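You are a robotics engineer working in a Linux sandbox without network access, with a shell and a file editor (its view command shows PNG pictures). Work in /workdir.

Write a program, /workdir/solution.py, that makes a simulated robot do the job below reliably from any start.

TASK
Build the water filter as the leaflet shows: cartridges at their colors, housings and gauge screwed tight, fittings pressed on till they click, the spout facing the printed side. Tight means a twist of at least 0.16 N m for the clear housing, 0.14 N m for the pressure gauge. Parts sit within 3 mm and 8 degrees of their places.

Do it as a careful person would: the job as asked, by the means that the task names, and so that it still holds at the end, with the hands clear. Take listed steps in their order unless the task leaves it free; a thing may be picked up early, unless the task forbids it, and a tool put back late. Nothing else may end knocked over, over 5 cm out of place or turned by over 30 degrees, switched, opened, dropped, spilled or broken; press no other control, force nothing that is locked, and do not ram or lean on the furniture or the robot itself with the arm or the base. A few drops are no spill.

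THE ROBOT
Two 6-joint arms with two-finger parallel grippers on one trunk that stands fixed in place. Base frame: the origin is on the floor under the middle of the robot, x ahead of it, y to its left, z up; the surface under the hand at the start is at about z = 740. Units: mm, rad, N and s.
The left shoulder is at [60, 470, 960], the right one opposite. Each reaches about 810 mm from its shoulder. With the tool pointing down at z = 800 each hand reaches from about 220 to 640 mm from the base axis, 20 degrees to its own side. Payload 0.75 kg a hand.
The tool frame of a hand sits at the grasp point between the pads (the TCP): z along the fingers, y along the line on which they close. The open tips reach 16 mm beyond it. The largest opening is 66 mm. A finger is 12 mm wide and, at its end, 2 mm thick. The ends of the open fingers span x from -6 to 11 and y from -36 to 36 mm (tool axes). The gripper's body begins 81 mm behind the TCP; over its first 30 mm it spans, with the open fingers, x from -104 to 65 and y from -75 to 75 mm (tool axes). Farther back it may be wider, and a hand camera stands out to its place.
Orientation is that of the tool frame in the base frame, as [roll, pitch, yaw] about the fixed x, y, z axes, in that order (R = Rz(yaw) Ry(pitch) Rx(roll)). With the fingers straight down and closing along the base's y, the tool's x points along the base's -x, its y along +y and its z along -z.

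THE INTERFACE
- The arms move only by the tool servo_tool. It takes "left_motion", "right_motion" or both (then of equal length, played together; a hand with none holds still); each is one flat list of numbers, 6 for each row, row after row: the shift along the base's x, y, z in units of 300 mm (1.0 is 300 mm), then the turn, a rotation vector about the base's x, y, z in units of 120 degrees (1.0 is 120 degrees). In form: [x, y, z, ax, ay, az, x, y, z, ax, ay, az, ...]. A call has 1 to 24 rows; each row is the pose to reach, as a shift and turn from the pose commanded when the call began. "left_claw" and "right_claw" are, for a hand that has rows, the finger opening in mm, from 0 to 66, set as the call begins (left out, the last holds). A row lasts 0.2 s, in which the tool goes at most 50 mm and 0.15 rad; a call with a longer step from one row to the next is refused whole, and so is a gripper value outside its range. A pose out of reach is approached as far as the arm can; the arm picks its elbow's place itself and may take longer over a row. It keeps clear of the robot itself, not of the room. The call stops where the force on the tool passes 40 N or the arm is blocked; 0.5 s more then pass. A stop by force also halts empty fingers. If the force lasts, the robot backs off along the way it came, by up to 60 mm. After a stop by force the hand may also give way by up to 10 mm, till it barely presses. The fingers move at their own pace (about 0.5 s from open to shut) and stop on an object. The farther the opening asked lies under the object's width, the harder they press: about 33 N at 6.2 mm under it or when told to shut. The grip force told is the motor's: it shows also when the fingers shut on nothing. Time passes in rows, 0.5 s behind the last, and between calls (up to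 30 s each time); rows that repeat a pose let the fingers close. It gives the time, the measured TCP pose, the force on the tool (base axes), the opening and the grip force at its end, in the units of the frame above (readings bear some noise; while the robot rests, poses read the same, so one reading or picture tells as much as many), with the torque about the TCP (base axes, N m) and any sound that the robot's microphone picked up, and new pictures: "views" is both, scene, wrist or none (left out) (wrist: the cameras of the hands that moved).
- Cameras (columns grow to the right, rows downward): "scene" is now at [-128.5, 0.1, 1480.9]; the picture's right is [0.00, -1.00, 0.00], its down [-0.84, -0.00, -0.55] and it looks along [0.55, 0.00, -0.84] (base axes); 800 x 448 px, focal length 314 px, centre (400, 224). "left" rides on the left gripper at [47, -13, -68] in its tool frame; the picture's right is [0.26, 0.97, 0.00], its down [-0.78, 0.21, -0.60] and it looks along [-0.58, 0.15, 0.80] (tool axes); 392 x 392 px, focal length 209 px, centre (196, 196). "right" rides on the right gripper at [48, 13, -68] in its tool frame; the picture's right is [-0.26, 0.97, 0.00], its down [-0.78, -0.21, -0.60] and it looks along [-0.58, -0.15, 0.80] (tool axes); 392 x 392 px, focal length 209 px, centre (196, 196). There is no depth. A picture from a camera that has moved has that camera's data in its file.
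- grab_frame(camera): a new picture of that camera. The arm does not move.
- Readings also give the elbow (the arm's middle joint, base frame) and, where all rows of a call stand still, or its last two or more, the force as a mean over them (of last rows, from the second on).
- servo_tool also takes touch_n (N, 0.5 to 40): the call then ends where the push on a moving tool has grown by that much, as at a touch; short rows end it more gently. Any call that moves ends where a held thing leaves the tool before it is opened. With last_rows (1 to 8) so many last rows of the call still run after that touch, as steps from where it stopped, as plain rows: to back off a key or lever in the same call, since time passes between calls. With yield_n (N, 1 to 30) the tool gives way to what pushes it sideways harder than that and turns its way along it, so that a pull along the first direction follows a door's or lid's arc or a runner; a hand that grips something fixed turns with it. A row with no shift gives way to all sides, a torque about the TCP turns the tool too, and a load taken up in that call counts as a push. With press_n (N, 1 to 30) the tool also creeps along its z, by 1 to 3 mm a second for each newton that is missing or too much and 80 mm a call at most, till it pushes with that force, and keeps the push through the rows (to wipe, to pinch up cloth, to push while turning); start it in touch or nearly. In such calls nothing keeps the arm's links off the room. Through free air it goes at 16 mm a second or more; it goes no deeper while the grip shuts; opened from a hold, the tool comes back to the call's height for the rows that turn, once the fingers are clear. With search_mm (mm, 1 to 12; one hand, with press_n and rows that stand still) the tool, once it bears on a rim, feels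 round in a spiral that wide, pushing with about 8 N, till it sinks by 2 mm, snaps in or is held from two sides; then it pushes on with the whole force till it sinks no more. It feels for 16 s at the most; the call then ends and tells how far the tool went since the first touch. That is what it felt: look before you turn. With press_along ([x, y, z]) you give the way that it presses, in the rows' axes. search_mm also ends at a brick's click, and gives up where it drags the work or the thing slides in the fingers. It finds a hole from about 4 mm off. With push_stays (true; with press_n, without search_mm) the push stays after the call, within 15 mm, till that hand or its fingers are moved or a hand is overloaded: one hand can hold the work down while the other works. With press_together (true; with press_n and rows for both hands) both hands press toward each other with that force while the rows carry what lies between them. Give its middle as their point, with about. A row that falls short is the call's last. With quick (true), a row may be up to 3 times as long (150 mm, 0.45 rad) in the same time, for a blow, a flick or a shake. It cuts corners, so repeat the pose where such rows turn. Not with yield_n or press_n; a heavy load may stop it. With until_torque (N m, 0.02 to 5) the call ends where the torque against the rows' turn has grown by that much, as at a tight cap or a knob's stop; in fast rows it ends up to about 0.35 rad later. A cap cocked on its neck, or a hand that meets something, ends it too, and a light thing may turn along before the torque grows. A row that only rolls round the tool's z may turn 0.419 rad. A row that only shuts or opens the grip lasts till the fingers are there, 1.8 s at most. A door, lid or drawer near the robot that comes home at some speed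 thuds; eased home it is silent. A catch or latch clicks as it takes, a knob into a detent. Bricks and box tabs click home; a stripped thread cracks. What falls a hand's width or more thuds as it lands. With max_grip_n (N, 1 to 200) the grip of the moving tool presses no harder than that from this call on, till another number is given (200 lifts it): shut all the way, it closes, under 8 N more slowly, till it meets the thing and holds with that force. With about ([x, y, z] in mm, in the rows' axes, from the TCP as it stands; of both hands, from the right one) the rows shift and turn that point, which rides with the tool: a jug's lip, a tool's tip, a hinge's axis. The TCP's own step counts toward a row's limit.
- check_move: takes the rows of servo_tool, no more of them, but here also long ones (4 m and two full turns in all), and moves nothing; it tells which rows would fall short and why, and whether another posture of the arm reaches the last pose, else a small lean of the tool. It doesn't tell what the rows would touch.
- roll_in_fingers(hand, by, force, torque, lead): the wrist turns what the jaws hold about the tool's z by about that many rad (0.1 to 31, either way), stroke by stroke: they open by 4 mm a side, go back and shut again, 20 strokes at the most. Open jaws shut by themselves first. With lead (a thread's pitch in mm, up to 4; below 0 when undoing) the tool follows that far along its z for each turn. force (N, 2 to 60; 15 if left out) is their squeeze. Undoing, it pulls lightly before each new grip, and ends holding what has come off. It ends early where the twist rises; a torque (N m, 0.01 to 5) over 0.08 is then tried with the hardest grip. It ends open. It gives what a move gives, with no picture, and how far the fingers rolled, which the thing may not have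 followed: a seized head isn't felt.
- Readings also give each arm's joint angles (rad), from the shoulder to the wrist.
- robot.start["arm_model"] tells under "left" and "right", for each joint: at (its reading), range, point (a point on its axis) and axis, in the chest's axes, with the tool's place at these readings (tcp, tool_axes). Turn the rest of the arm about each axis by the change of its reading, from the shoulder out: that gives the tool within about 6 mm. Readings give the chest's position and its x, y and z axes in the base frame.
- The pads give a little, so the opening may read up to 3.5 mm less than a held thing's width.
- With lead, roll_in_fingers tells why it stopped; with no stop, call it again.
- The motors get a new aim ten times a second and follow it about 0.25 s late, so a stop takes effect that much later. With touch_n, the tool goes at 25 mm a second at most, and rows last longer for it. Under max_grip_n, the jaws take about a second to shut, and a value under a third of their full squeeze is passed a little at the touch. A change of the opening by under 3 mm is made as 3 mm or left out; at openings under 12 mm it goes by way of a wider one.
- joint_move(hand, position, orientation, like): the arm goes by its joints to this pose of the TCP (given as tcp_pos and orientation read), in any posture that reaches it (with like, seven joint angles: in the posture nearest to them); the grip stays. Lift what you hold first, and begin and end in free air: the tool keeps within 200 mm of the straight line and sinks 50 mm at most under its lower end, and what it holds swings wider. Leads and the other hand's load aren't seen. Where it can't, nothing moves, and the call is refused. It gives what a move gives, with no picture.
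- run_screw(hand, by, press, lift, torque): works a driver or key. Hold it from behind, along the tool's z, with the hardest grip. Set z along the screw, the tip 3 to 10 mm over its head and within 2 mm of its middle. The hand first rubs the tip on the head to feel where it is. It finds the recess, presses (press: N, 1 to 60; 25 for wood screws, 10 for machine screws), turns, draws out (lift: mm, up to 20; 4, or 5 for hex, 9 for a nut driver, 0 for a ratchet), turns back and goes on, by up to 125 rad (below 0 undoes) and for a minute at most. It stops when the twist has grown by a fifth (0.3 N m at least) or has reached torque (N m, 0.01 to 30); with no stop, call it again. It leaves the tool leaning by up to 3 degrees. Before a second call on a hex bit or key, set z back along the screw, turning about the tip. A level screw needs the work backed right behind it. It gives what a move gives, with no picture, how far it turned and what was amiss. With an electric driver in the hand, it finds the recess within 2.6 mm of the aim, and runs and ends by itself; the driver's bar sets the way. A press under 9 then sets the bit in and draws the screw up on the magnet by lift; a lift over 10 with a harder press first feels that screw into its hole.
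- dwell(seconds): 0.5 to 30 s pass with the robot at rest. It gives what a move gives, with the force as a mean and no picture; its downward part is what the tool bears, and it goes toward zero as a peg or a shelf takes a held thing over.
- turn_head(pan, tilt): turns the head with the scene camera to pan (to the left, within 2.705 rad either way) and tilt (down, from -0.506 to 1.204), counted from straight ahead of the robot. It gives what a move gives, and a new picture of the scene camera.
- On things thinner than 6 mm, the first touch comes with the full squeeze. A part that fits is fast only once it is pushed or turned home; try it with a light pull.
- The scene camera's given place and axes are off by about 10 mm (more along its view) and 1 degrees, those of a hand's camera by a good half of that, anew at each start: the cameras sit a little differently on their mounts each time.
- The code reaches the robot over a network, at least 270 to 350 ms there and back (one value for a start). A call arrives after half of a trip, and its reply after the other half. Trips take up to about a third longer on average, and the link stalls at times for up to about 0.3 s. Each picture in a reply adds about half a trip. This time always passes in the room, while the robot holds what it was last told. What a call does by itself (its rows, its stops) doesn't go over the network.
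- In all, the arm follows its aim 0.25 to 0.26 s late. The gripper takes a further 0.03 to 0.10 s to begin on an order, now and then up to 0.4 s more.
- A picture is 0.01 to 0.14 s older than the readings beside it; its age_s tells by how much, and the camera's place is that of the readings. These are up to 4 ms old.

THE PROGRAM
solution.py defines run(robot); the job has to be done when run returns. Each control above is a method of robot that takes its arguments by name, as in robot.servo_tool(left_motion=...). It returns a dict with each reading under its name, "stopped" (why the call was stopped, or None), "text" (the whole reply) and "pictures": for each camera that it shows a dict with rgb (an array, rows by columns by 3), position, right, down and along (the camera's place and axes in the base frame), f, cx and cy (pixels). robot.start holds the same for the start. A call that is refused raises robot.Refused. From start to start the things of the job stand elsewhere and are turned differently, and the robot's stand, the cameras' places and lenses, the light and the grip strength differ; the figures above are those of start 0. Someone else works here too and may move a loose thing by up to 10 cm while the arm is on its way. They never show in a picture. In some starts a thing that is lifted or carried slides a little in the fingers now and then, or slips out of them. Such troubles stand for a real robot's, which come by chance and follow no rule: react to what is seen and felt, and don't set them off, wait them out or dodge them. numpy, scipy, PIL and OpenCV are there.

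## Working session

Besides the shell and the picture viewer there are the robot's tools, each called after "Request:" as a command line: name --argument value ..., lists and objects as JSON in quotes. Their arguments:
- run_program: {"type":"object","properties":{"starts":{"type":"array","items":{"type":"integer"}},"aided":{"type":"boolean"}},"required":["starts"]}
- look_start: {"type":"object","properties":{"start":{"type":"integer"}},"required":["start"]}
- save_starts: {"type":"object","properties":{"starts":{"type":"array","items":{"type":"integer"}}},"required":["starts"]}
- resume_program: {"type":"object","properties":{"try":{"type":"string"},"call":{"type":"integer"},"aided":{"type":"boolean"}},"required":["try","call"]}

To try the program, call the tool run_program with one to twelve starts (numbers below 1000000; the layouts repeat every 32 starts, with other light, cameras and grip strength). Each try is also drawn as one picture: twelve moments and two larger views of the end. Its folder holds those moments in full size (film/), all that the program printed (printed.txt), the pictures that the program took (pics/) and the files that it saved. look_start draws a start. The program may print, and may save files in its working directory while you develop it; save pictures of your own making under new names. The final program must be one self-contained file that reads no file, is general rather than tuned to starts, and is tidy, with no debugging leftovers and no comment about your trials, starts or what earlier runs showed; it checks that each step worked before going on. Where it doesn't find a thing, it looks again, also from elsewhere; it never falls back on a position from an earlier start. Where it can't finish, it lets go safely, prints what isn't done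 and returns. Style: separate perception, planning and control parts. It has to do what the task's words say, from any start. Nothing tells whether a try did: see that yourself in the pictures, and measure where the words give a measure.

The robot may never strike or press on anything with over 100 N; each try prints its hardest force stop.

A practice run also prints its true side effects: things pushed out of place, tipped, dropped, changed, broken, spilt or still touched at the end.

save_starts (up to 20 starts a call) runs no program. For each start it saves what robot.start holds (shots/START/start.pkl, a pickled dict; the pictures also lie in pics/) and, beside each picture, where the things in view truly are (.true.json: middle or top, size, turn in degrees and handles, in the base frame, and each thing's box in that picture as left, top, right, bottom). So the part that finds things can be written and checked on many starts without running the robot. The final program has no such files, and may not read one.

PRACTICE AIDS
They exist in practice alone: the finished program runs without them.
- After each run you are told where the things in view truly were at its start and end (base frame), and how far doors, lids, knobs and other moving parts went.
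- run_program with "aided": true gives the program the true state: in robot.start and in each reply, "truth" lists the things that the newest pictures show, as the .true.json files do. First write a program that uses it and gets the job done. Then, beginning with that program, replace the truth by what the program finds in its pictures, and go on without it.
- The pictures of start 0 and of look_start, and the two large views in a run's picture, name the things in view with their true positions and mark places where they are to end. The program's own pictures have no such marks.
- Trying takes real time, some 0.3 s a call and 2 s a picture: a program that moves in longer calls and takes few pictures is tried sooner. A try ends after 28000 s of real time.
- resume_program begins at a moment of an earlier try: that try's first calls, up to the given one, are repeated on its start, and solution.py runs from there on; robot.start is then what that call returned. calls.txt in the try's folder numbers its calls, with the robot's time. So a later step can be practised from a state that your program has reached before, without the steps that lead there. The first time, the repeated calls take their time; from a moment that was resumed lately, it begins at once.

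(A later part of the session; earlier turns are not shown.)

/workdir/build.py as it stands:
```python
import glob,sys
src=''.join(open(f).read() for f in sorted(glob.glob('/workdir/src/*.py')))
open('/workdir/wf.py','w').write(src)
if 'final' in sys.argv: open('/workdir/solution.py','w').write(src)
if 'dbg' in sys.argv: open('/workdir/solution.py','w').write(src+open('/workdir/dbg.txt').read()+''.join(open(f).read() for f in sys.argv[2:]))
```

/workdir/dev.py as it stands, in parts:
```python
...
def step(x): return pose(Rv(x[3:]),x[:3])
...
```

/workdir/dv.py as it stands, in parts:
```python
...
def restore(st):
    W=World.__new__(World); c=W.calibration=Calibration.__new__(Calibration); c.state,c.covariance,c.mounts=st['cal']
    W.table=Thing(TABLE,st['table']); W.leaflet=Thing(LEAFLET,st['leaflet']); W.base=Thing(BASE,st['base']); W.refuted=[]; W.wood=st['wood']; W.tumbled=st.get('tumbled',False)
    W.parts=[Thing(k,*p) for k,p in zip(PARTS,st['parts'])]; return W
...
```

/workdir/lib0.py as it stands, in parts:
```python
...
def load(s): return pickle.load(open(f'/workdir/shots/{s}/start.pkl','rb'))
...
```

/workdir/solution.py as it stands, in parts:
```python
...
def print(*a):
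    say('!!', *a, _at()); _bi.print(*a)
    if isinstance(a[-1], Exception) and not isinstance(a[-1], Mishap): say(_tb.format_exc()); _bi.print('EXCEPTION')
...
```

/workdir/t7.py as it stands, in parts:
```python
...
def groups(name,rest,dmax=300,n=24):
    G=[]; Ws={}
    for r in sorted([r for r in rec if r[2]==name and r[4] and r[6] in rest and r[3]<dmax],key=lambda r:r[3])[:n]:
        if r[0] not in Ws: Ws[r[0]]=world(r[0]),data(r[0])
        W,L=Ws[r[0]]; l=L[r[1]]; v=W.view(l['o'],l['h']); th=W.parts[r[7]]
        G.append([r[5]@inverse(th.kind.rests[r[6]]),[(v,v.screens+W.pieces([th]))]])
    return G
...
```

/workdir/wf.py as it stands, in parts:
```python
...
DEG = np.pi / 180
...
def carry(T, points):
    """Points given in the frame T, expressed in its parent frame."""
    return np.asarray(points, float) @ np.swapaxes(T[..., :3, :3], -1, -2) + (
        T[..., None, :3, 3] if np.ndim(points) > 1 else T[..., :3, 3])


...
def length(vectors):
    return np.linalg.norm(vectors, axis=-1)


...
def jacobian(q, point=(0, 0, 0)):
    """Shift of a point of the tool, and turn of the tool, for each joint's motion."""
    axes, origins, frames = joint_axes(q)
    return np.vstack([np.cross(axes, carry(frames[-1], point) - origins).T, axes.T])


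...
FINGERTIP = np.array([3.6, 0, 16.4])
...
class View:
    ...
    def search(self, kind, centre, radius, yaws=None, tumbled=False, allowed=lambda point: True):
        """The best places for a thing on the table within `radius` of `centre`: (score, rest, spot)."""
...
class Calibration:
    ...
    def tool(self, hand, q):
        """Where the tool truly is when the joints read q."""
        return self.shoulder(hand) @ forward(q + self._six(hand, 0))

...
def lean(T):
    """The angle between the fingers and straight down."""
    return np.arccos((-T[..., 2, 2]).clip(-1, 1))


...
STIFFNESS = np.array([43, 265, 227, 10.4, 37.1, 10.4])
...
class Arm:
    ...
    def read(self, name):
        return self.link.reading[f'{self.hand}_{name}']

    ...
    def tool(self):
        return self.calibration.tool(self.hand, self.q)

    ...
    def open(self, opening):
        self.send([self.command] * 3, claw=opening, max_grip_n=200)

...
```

View /workdir/v/a.png

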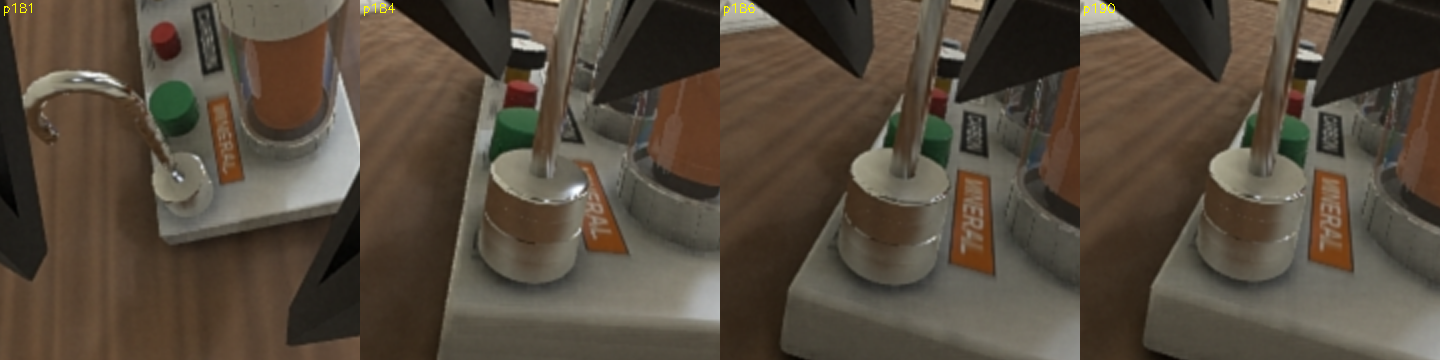

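```bash
cd /workdir; cat > t96.py <<'E'
from dv import *
import re
def C(d): return {int(l.split()[0]):(l.split()[1],np.array(l.split()[2:],float)) for l in open(d+'/c.txt')}
for d in sorted(sum((glob.glob('runs/'+r+'_*') for r in sys.argv[2:]),[])):
    L=open(d+'/t.txt').read().split('\n'); c=C(d); step=''; prev=None
    for l in L:
        if l.startswith('STEP'): step=l.split('  ')[0][5:]; prev=None
        if any(k in l for k in ('enter left','gripped','held p','glide left')) and '[' in l and l.endswith('s]'): prev=l
        if l.startswith('    press') and prev and sys.argv[1] in step+(' F' if 'part' in step and 'enter left' in prev else ' G'):
            n1,pn=map(int,re.search(r'\[(\d+) p(\d+) \d+s\]$',l).groups()); n0=int(re.search(r'\[(\d+) p\d+ \d+s\]$',prev)[1])
            o,st=pickle.load(open(d+'/p%03d.pkl'%pn,'rb')); W=restore(st); h='left' if c[n1][0]=='l' else 'right'
            if 'enter' not in prev:
                # first call of the press: where the shoulder's lead jumps
                k=n1
                while k-1 in c and k-1>n0 and (c[k-1][1][1]-c[k-1][1][7])<(c[k][1][1]-c[k][1][7])+.05 and c[k-1][1][14]>7: k-=1
                n0=k-1
            if n0 not in c: continue
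            T0=W.calibration.tool(h,c[n0][1][6:12]*DEG); f=T0[:3,2]*(1,1,0); f/=length(f); R=np.array([f,np.cross((0,0,1),f),(0,0,1)])
            s=''
            for n in range(n0+1,n1+1):
                if n in c:
                    T=W.calibration.tool(h,c[n][1][6:12]*DEG); e=R@(carry(T,FINGERTIP)-carry(T0,FINGERTIP)); s+=' %.0f,%.0f/%.0f'%(e[0],e[1],c[n][1][14])
            print(d[5:8],d.split('start')[1],step[:6],l.split()[1][0],'L%d'%(lean(T0)/DEG),c[n0][1][7:11].round().astype(int),s)
E
python3 t96.py ' F' 042 044 045
```

```text
042 38 green  T L0 [44 72 -2 64]  -0,0/8 -0,0/10 -0,0/13 -0,0/18 -1,0/19 -1,0/19 -1,-0/24 -0,-0/24
042 44 green  T L0 [39 80  0 60]  -0,0/10 -0,-0/10 -0,-0/13 0,-0/16 0,-0/19 0,-0/22 -0,-0/26
044 33 spout  T L30 [57 49 -1 42]  -1,0/8 -1,0/12 -1,-0/16 -0,-0/17 -1,-0/21 -1,0/24 -1,0/25
044 35 spout  T L29 [42 79 25 79]  0,0/13 1,-0/16 1,-0/18 1,-0/19 1,-0/21 2,-1/21
044 37 spout  T L30 [35 92 35 35]  -0,1/10 0,1/12 0,1/14 0,1/16 1,2/18 1,2/22 1,2/24
044 38 spout  T L30 [59 46 -4 45]  -1,0/9 -1,0/13 -1,-0/15 -1,-0/18 -1,0/20
044 40 spout  T L30 [40 84 40 49]  -0,1/10
044 44 spout  T L30 [ 37  89 -36  34]  0,-0/12 -0,-0/14 -1,-1/14
044 47 spout  T L29 [ 49  65 -18  39]  -1,-0/10 -0,-0/12 -0,-0/16 -0,-0/17 -0,-0/22 -0,-0/23 -1,-0/23
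044 48 spout  T L30 [ 37  88 -38  39]  -0,-0/12 -0,-0/14 -0,-1/14 -0,-1/16 -0,-1/20 -0,-1/22 -0,-1/25 0,-2/31
044 50 spout  T L29 [ 44  76 -16  37]  -0,-0/8 -0,-0/11 -1,-1/12 -0,-1/17
044 51 spout  T L30 [45 74 29 41]  0,0/12 -0,1/13 0,1/14 -0,1/17 -0,1/17
045 71 spout  T L45 [ 32 107  94  19]  0,0/12 1,0/12 0,1/15 1,1/15 1,1/19 0,1/18
045 74 green  T L1 [38 82  1 56]  -0,0/11 -0,-0/14 -0,0/15 -0,0/19 -0,1/20
045 74 spout  F L46 [ 33 107 -60  53]  5,-4/14 9,-4/16
045 74 spout  T L46 [ 28 116 -72  43]  3,-2/12 4,-2/16 5,-2/16 6,-3/19 6,-3/18 6,-2/19
045 78 red po T L1 [47 65 -1 66]  -0,0/10 -0,0/17 -0,0/19 -0,0/21 -0,1/20 -0,1/25
045 78 spout  T L44 [ 24 123  73  40]  0,0/14 1,0/17 1,0/18 3,1/17 4,3/19 5,5/19
045 84 spout  T L45 [53 65 51 34]  0,1/11 1,1/13 1,1/15 2,3/17 3,4/19 3,4/18
045 87 spout  T L44 [ 42  86 -57  59]  0,-1/14 0,-1/16 1,-1/18 5,-4/19 5,-4/21 5,-4/23
045 91 inlet  T L0 [51 57  0 71]  -0,0/8 -0,-0/14 -0,0/15 -0,0/19 -0,0/22 -0,0/24 -0,-0/23
045 91 spout  F L45 [ 49  73 -41  84]  4,-1/16 6,0/18 9,2/22
045 91 spout  F L45 [ 43  85 -47  72]  0,-0/15 0,-0/17 1,-0/18 15,-4/17
045 91 spout  F L44 [ 43  84 -46  73]  0,-0/15 0,-0/18 1,-0/19 6,-1/17 26,-5/17
045 91 spout  F L46 [ 49  73 -41  85]  7,-1/15 10,3/17
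045 91 spout  F L45 [ 49  73 -41  84]  1,-0/16 1,-0/19 1,0/19 13,2/19
045 91 spout  F L45 [ 42  89 -50  70]  2,-2/14 3,-1/18 5,-1/17 9,-1/19
045 92 green  T L1 [39 81  1 60]  -0,0/11 -0,0/16 -0,0/18 -0,-0/20 0,-0/22 0,-0/22 0,-0/24 0,-0/27 0,-0/27 0,-0/30 0,-0/32
```

```bash
cd /workdir; cat > t97.py <<'E'
from dv import *
def C(d): return {int(l.split()[0]):(l.split()[1],np.array(l.split()[2:],float)) for l in open(d+'/c.txt')}
def show(d,a,b):
    c=C('runs/'+d); print(d)
    for n in range(a,b+1):
        x=c[n][1]; q=x[6:12]*DEG; cmd=x[:6]*DEG; J=jacobian(q); tau=-(J[:3].T@x[12:15]/1000+J[3:].T@x[15:18])
        print(n,'lead',((cmd-q)/DEG).round(1),'K*lead',(STIFFNESS*(cmd-q)).round(2),'tau',tau.round(2),'q',(q/DEG).round(1))
show('045_start91',1581,1587); show('045_start91',1639,1646); show('045_start91',1728,1734)
E
python3 t97.py; grep -n 'def jacobian' -A10 src/*.py
```

```text
045_start91
1581 lead [ 0.   0.1 -0.2 -0.1 -0.1  0.1] K*lead [ 0.04  0.62 -0.75 -0.02 -0.04  0.01] tau [ 1.52  2.16 -1.59 -0.03 -2.19 -0.05] q [ 13.2  42.7  85.4 -47.2  71.9 127.2]
1582 lead [ 0.   0.4 -0.2  0.  -0.   0. ] K*lead [ 0.01  1.67 -0.89  0.01 -0.02  0.  ] tau [ 1.34  2.92 -1.63 -0.03 -2.63  0.  ] q [ 13.2  42.8  85.4 -47.4  71.9 127.3]
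1583 lead [-0.8  0.6  0.   1.5 -0.2 -0.1] K*lead [-0.6   2.67  0.04  0.28 -0.15 -0.02] tau [-1.8   6.82  3.6   1.55 -0.95  0.09] q [ 12.8  42.5  85.4 -46.3  71.4 127.3]
1584 lead [-1.2  0.9  0.3  1.5 -0.1 -0.5] K*lead [-0.92  4.01  1.13  0.27 -0.04 -0.09] tau [-3.1   8.19  4.37  1.41 -0.61  0.02] q [ 12.7  42.5  85.3 -46.   71.4 127.1]
1585 lead [-1.7  1.2  0.4  1.2  0.2 -0.5] K*lead [-1.26  5.73  1.75  0.22  0.14 -0.09] tau [-3.94  8.77  5.31  1.41 -0.1  -0.02] q [ 12.6  42.4  85.3 -45.8  71.4 126.6]
1586 lead [-0.6  1.3  0.7  1.  -0.2 -0.1] K*lead [-0.41  6.11  2.65  0.18 -0.11 -0.01] tau [-0.05  8.19  4.62  2.07 -0.58 -0.08] q [ 10.9  42.6  85.2 -45.9  72.  126.1]
1587 lead [ 0.2 -1.5 -0.4  0.1  0.  -0. ] K*lead [ 0.18 -6.78 -1.66  0.03  0.01 -0.  ] tau [-0.17  0.68  0.94  0.28  0.27 -0.04] q [ 10.7  42.7  85.2 -46.3  72.1 126.1]
045_start91
1639 lead [-0.1  0.  -0.2 -0.2  0.2  0.2] K*lead [-0.05  0.04 -0.84 -0.04  0.11  0.03] tau [ 1.14  2.46 -1.46 -0.09 -2.32 -0.05] q [ 13.   43.2  84.3 -46.2  73.1 127. ]
1640 lead [-0.1  0.2 -0.2 -0.1  0.1  0.2] K*lead [-0.06  0.92 -0.69 -0.02  0.08  0.04] tau [ 0.56  3.07 -0.06  0.27 -1.64 -0.05] q [ 13.   43.3  84.2 -46.3  73.2 127. ]
1641 lead [-0.8  0.5  0.2  1.4 -0.4  0. ] K*lead [-0.57  2.44  0.62  0.25 -0.24  0.01] tau [-1.79  6.75  3.24  1.34 -1.19  0.02] q [ 12.5  43.   84.2 -45.1  72.7 126.9]
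1642 lead [-1.2  0.8  0.5  1.2 -0.3 -0.2] K*lead [-0.9   3.74  1.85  0.21 -0.18 -0.03] tau [-3.12  8.45  4.84  1.53 -0.71 -0.03] q [ 12.5  43.   84.1 -44.8  72.8 126.6]
1643 lead [-1.7  1.2  0.4  1.   0.1 -0.3] K*lead [-1.27  5.72  1.77  0.18  0.06 -0.06] tau [-4.05  8.76  4.26  0.95 -0.75 -0.02] q [ 12.4  42.8  84.3 -44.8  72.5 126.4]
1644 lead [-1.6  1.5  0.7  0.8  0.1 -0.4] K*lead [-1.21  6.88  2.6   0.15  0.08 -0.08] tau [-3.95  8.96  5.78  1.34  0.33 -0.05] q [ 11.8  42.9  84.2 -44.9  72.8 126.4]
1645 lead [-0.   1.   0.7  1.  -0.5 -0.7] K*lead [-0.03  4.43  2.81  0.18 -0.31 -0.12] tau [ 0.72  7.98  3.86  1.98 -1.1  -0.18] q [  9.7  43.7  84.3 -45.5  73.1 126.2]
1646 lead [-0.  -1.5 -0.1  0.  -0.2 -0.1] K*lead [-0.03 -7.15 -0.54  0.   -0.11 -0.01] tau [ 1.17 -0.54 -1.87 -0.38 -0.97 -0.05] q [  9.7  43.8  84.3 -45.8  73.2 126.2]
045_start91
1728 lead [ 0.   0.  -0.3 -0.2  0.1 -0. ] K*lead [ 0.01  0.13 -1.27 -0.04  0.07 -0.01] tau [ 0.93  1.96 -0.6   0.25 -1.66  0.06] q [ 11.7  48.6  73.3 -40.4  83.8 130.6]
1729 lead [-0.1  0.  -0.1  0.1 -0.2  0.1] K*lead [-0.07  0.12 -0.53  0.02 -0.15  0.01] tau [ 1.65  2.43 -1.71  0.12 -2.66 -0.  ] q [ 11.8  48.9  73.1 -40.8  84.1 130.5]
1730 lead [-0.8  0.5  0.2  1.6 -0.5 -0. ] K*lead [-0.58  2.33  0.84  0.29 -0.33 -0.01] tau [-1.17  7.01  2.78  1.4  -1.63 -0.01] q [ 11.3  48.7  73.  -39.7  83.8 130.5]
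1731 lead [-1.1  0.8  0.6  1.2 -0.6 -0.2] K*lead [-0.84  3.72  2.37  0.23 -0.41 -0.03] tau [-1.84  8.33  2.6   1.14 -2.23 -0.06] q [ 11.2  48.7  72.8 -39.3  83.9 130.1]
1732 lead [-1.6  1.1  0.7  0.8 -0.6 -0.1] K*lead [-1.21  5.22  2.96  0.15 -0.4  -0.01] tau [-4.65  9.54  5.41  1.23 -0.75 -0.03] q [ 11.1  48.7  72.8 -39.2  83.8 129.6]
1733 lead [-0.9  1.3  0.9  1.  -0.6  0.2] K*lead [-0.65  5.89  3.44  0.18 -0.41  0.03] tau [-0.87  9.39  5.38  2.35 -0.59  0.05] q [  9.8  48.8  72.9 -39.8  83.8 129.5]
1734 lead [ 0.1 -1.6 -0.4  0.4 -0.   0.1] K*lead [ 0.06 -7.25 -1.76  0.07 -0.03  0.02] tau [ 0.84 -0.05 -0.78 -0.05 -0.52 -0.  ] q [  9.7  48.8  73.1 -40.5  84.  129.3]
src/10_models.py:50:def jacobian(q, point=(0, 0, 0)):
src/10_models.py-51-    """Shift of a point of the tool, and turn of the tool, for each joint's motion."""
src/10_models.py-52-    axes, origins, frames = joint_axes(q)
src/10_models.py-53-    return np.vstack([np.cross(axes, carry(frames[-1], point) - origins).T, axes.T])
src/10_models.py-54-
src/10_models.py-55-
src/10_models.py-56-def gravity_torques(q):
src/10_models.py-57-    axes, origins, frames = joint_axes(q)
src/10_models.py-58-    torques = np.zeros(6)
src/10_models.py-59-    for kg, link, centre in ((0.79, 1, (20, 0, 227)), (0.74, 2, (0, 0, 186)), (0.115, 4, (0, 0, 45)),
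src/10_models.py-60-                             (0.75, 5, (-10, 0, 100))):
```

```bash
cd /workdir; cat x_only.py; grep -n '!!' -B12 runs/045_start71/t.txt | cut -c1-170 | head -60
```

```text
ONLY = [SPOUT]
def SETUP(job):
    adv = job.advance
    job.places[-1].pressed = True
    job.advance = lambda place: place.kind not in ONLY or adv(place)
202-    enter left -0.6 [-0.6  1.   4.6 -0.  -0.   0.3] F 3.4 q [-52.  37.  83.  -0.  41.   2.] [608 p86 1349s]
203-    glide left 7.3 [-0.7  1.  -7.3  0.1 -0.1  0.1] F 5.7 [609 p86 1350s]
204-    base p87 share 0.88 n281 moved [-0.   0.2 -0.1] est-true [ 5.3 -2.4] -0.8
205-    held p87 rubber seal share 0.97 n59 [-2.  -0.1  0.8  0.6 20.2 -0.7] est-true [-1.5  0.1  0.3] tilt 22/20
206-    base p88 share 0.94 n264 moved [ 0.  -0.1  0. ] est-true [ 5.2 -2.4] -0.7
207-    held p88 rubber seal share 0.96 n51 [-0.2 -0.2  0.1  0.3 -0.2 -0.1] est-true [-1.8  0.   0.5] tilt 21/20
208-    enter left 0.4 [-0.1  1.1  3.6 -0.1  0.   0.1] F -0.5 q [-51.  32. 103. -16.   7.  16.] [622 p88 1372s]
209-    glide left 7.3 [-0.4  0.9 -7.3 -0.1  0.2 -0.1] F 4.4 [625 p88 1376s]
210-    base p89 share 0.86 n244 moved [0.1 0.1 0.1] est-true [ 5.3 -2.5] -0.6
211-    held p89 rubber seal share 1.00 n49 [-2.4  0.1  1.7  0.4 23.2 -1.2] est-true [-1.9  0.4  0.8] tilt 24/23
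212-    base p90 share 0.99 n227 moved [ 0.2 -0.3  0. ] est-true [ 5.  -2.6] -0.6
213-    held p90 rubber seal share 1.00 n51 [ 0.7 -0.1 -0.2 -0.9 -0.3  0.3] est-true [-1.3  0.1  0.3] tilt 23/23
214:!! Mishap: a pose is out of reach [628 p90 1386s]
215:!! Could not park: there is no free way [631 p90 1392s]
216-STEP rubber seal of stage 3    [631 p90 1392s]
217:!! Mishap: there is no free way [631 p90 1392s]
218:!! Could not park: there is no free way [634 p90 1395s]
219-STEP rubber seal of stage 3    [634 p90 1395s]
220:!! Mishap: there is no free way [634 p90 1395s]
221:!! Could not park: there is no free way [637 p90 1398s]
222-STEP rubber seal of stage 3    [637 p90 1398s]
223:!! Mishap: there is no free way [637 p90 1398s]
--
502-    base p194 share 0.99 n115 moved [-0.   0.3 -0.2] est-true [ 4.2 -2.5] 0.2
503-    measure p194 spout ok share 0.84 n77 [ 0.2  0.2 -0.1 -0.1  0.2 -0.1] est-true [17.1 -3.1 -0.6] tilt 0/0 Tyaw 1
504-    sits True [1626 p194 4023s]
505-STEP spout part seen  [1626 p194 4023s]
506-    base p195 share 1.00 n210 moved [ 0.1 -0.3  0.1] est-true [ 3.9 -2.5] 0.3
507-    enter left 5.6 [-1.5 -0.5  0.4  0.   0.2  0.6] F 4.3 q [  54.   32.  107.   94.   19. -113.] [1647 p195 4059s]
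508-      heard snap
509-    press True dz -1.2 F 9.4 ft [5.1, -1.1, 17.6] [1653 p195 4092s]
510-STEP spout part   [1657 p195 4101s]
511-    base p196 share 1.00 n104 moved [-0.4  0.1 -0. ] est-true [ 4.  -2.2] 0.3
512-    measure p196 spout ok share 0.81 n96 [ 0.1  0.1 -0.5 -0.3 -0.2 -1.7] est-true [18.  -3.3 -1. ] tilt 0/0 Tyaw -1
513-    sits True [1663 p196 4111s]
514:!! The filter is built. [1669 p196 4118s]
```

```bash
cd /workdir && ls && wc -l src/*.py
```

```text
__pycache__
adj.py
ba.py
ba2.py
basep.pkl
build.py
cal.pkl
cal2.pkl
cals.pkl
ctl.py
dbg.txt
dev.py
dv.py
e1.py
e2.py
e3.py
e4.py
e5.py
e6.py
ed.py
fake.py
fing.py
fit.py
fric.py
fric2.py
held_cases.pkl
hs.py
kin.py
kin2.py
lay.py
layouts.pkl
lib0.py
lint.py
mont.py
overviews.pkl
parts_ba.py
pics
runs
shots
sim.py
simA.txt
simB.txt
simB2.txt
simsum.py
solution.py
sp.py
sq.py
src
start0
t1.py
t10.py
t11.py
t12.py
t13.py
t14.py
t15.py
t16.py
t17.py
t18.py
t19.py
t2.py
t20.py
t21.py
t22.py
t23.py
t24.py
t25.py
t26.py
t27.py
t28.py
t29.py
t3.py
t30.py
t31.py
t32.py
t33.py
t34.py
t35.py
t36.py
t37.py
t38.py
t39.py
t4.py
t40.py
t41.py
t42.py
t43.py
t44.py
t45.py
t46.py
t47.py
t48.py
t49.py
t5.py
t50.py
t51.py
t52.py
t52off.txt
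t53.py
t54.py
t6.py
t60.py
t61.pkl
t61.py
t62.py
t63.py
t64.py
t65.py
t66.py
t67.py
t68.py
t69.py
t7.py
t70.py
t71.py
t72.py
t73.py
t74.py
t75.py
t76.py
t77.py
t78.py
t79.py
t8.py
t80.py
t81.py
t82.py
t83.py
t84.py
t85.py
t86.py
t87.py
t88.py
t89.py
t9.py
t90.py
t91.py
t92.py
t93.py
t94.py
t95.py
t96.py
t97.py
tab.py
v
wf.py
x_drop.py
x_exp.py
x_gap.py
x_only.py
x_sp.py
   115 src/00_geometry.py
   147 src/10_models.py
   198 src/12_parts.py
   357 src/20_view.py
    91 src/22_calibration.py
   343 src/24_world.py
   154 src/30_space.py
   370 src/32_planner.py
   279 src/40_control.py
   583 src/50_job.py
  2637 total
```

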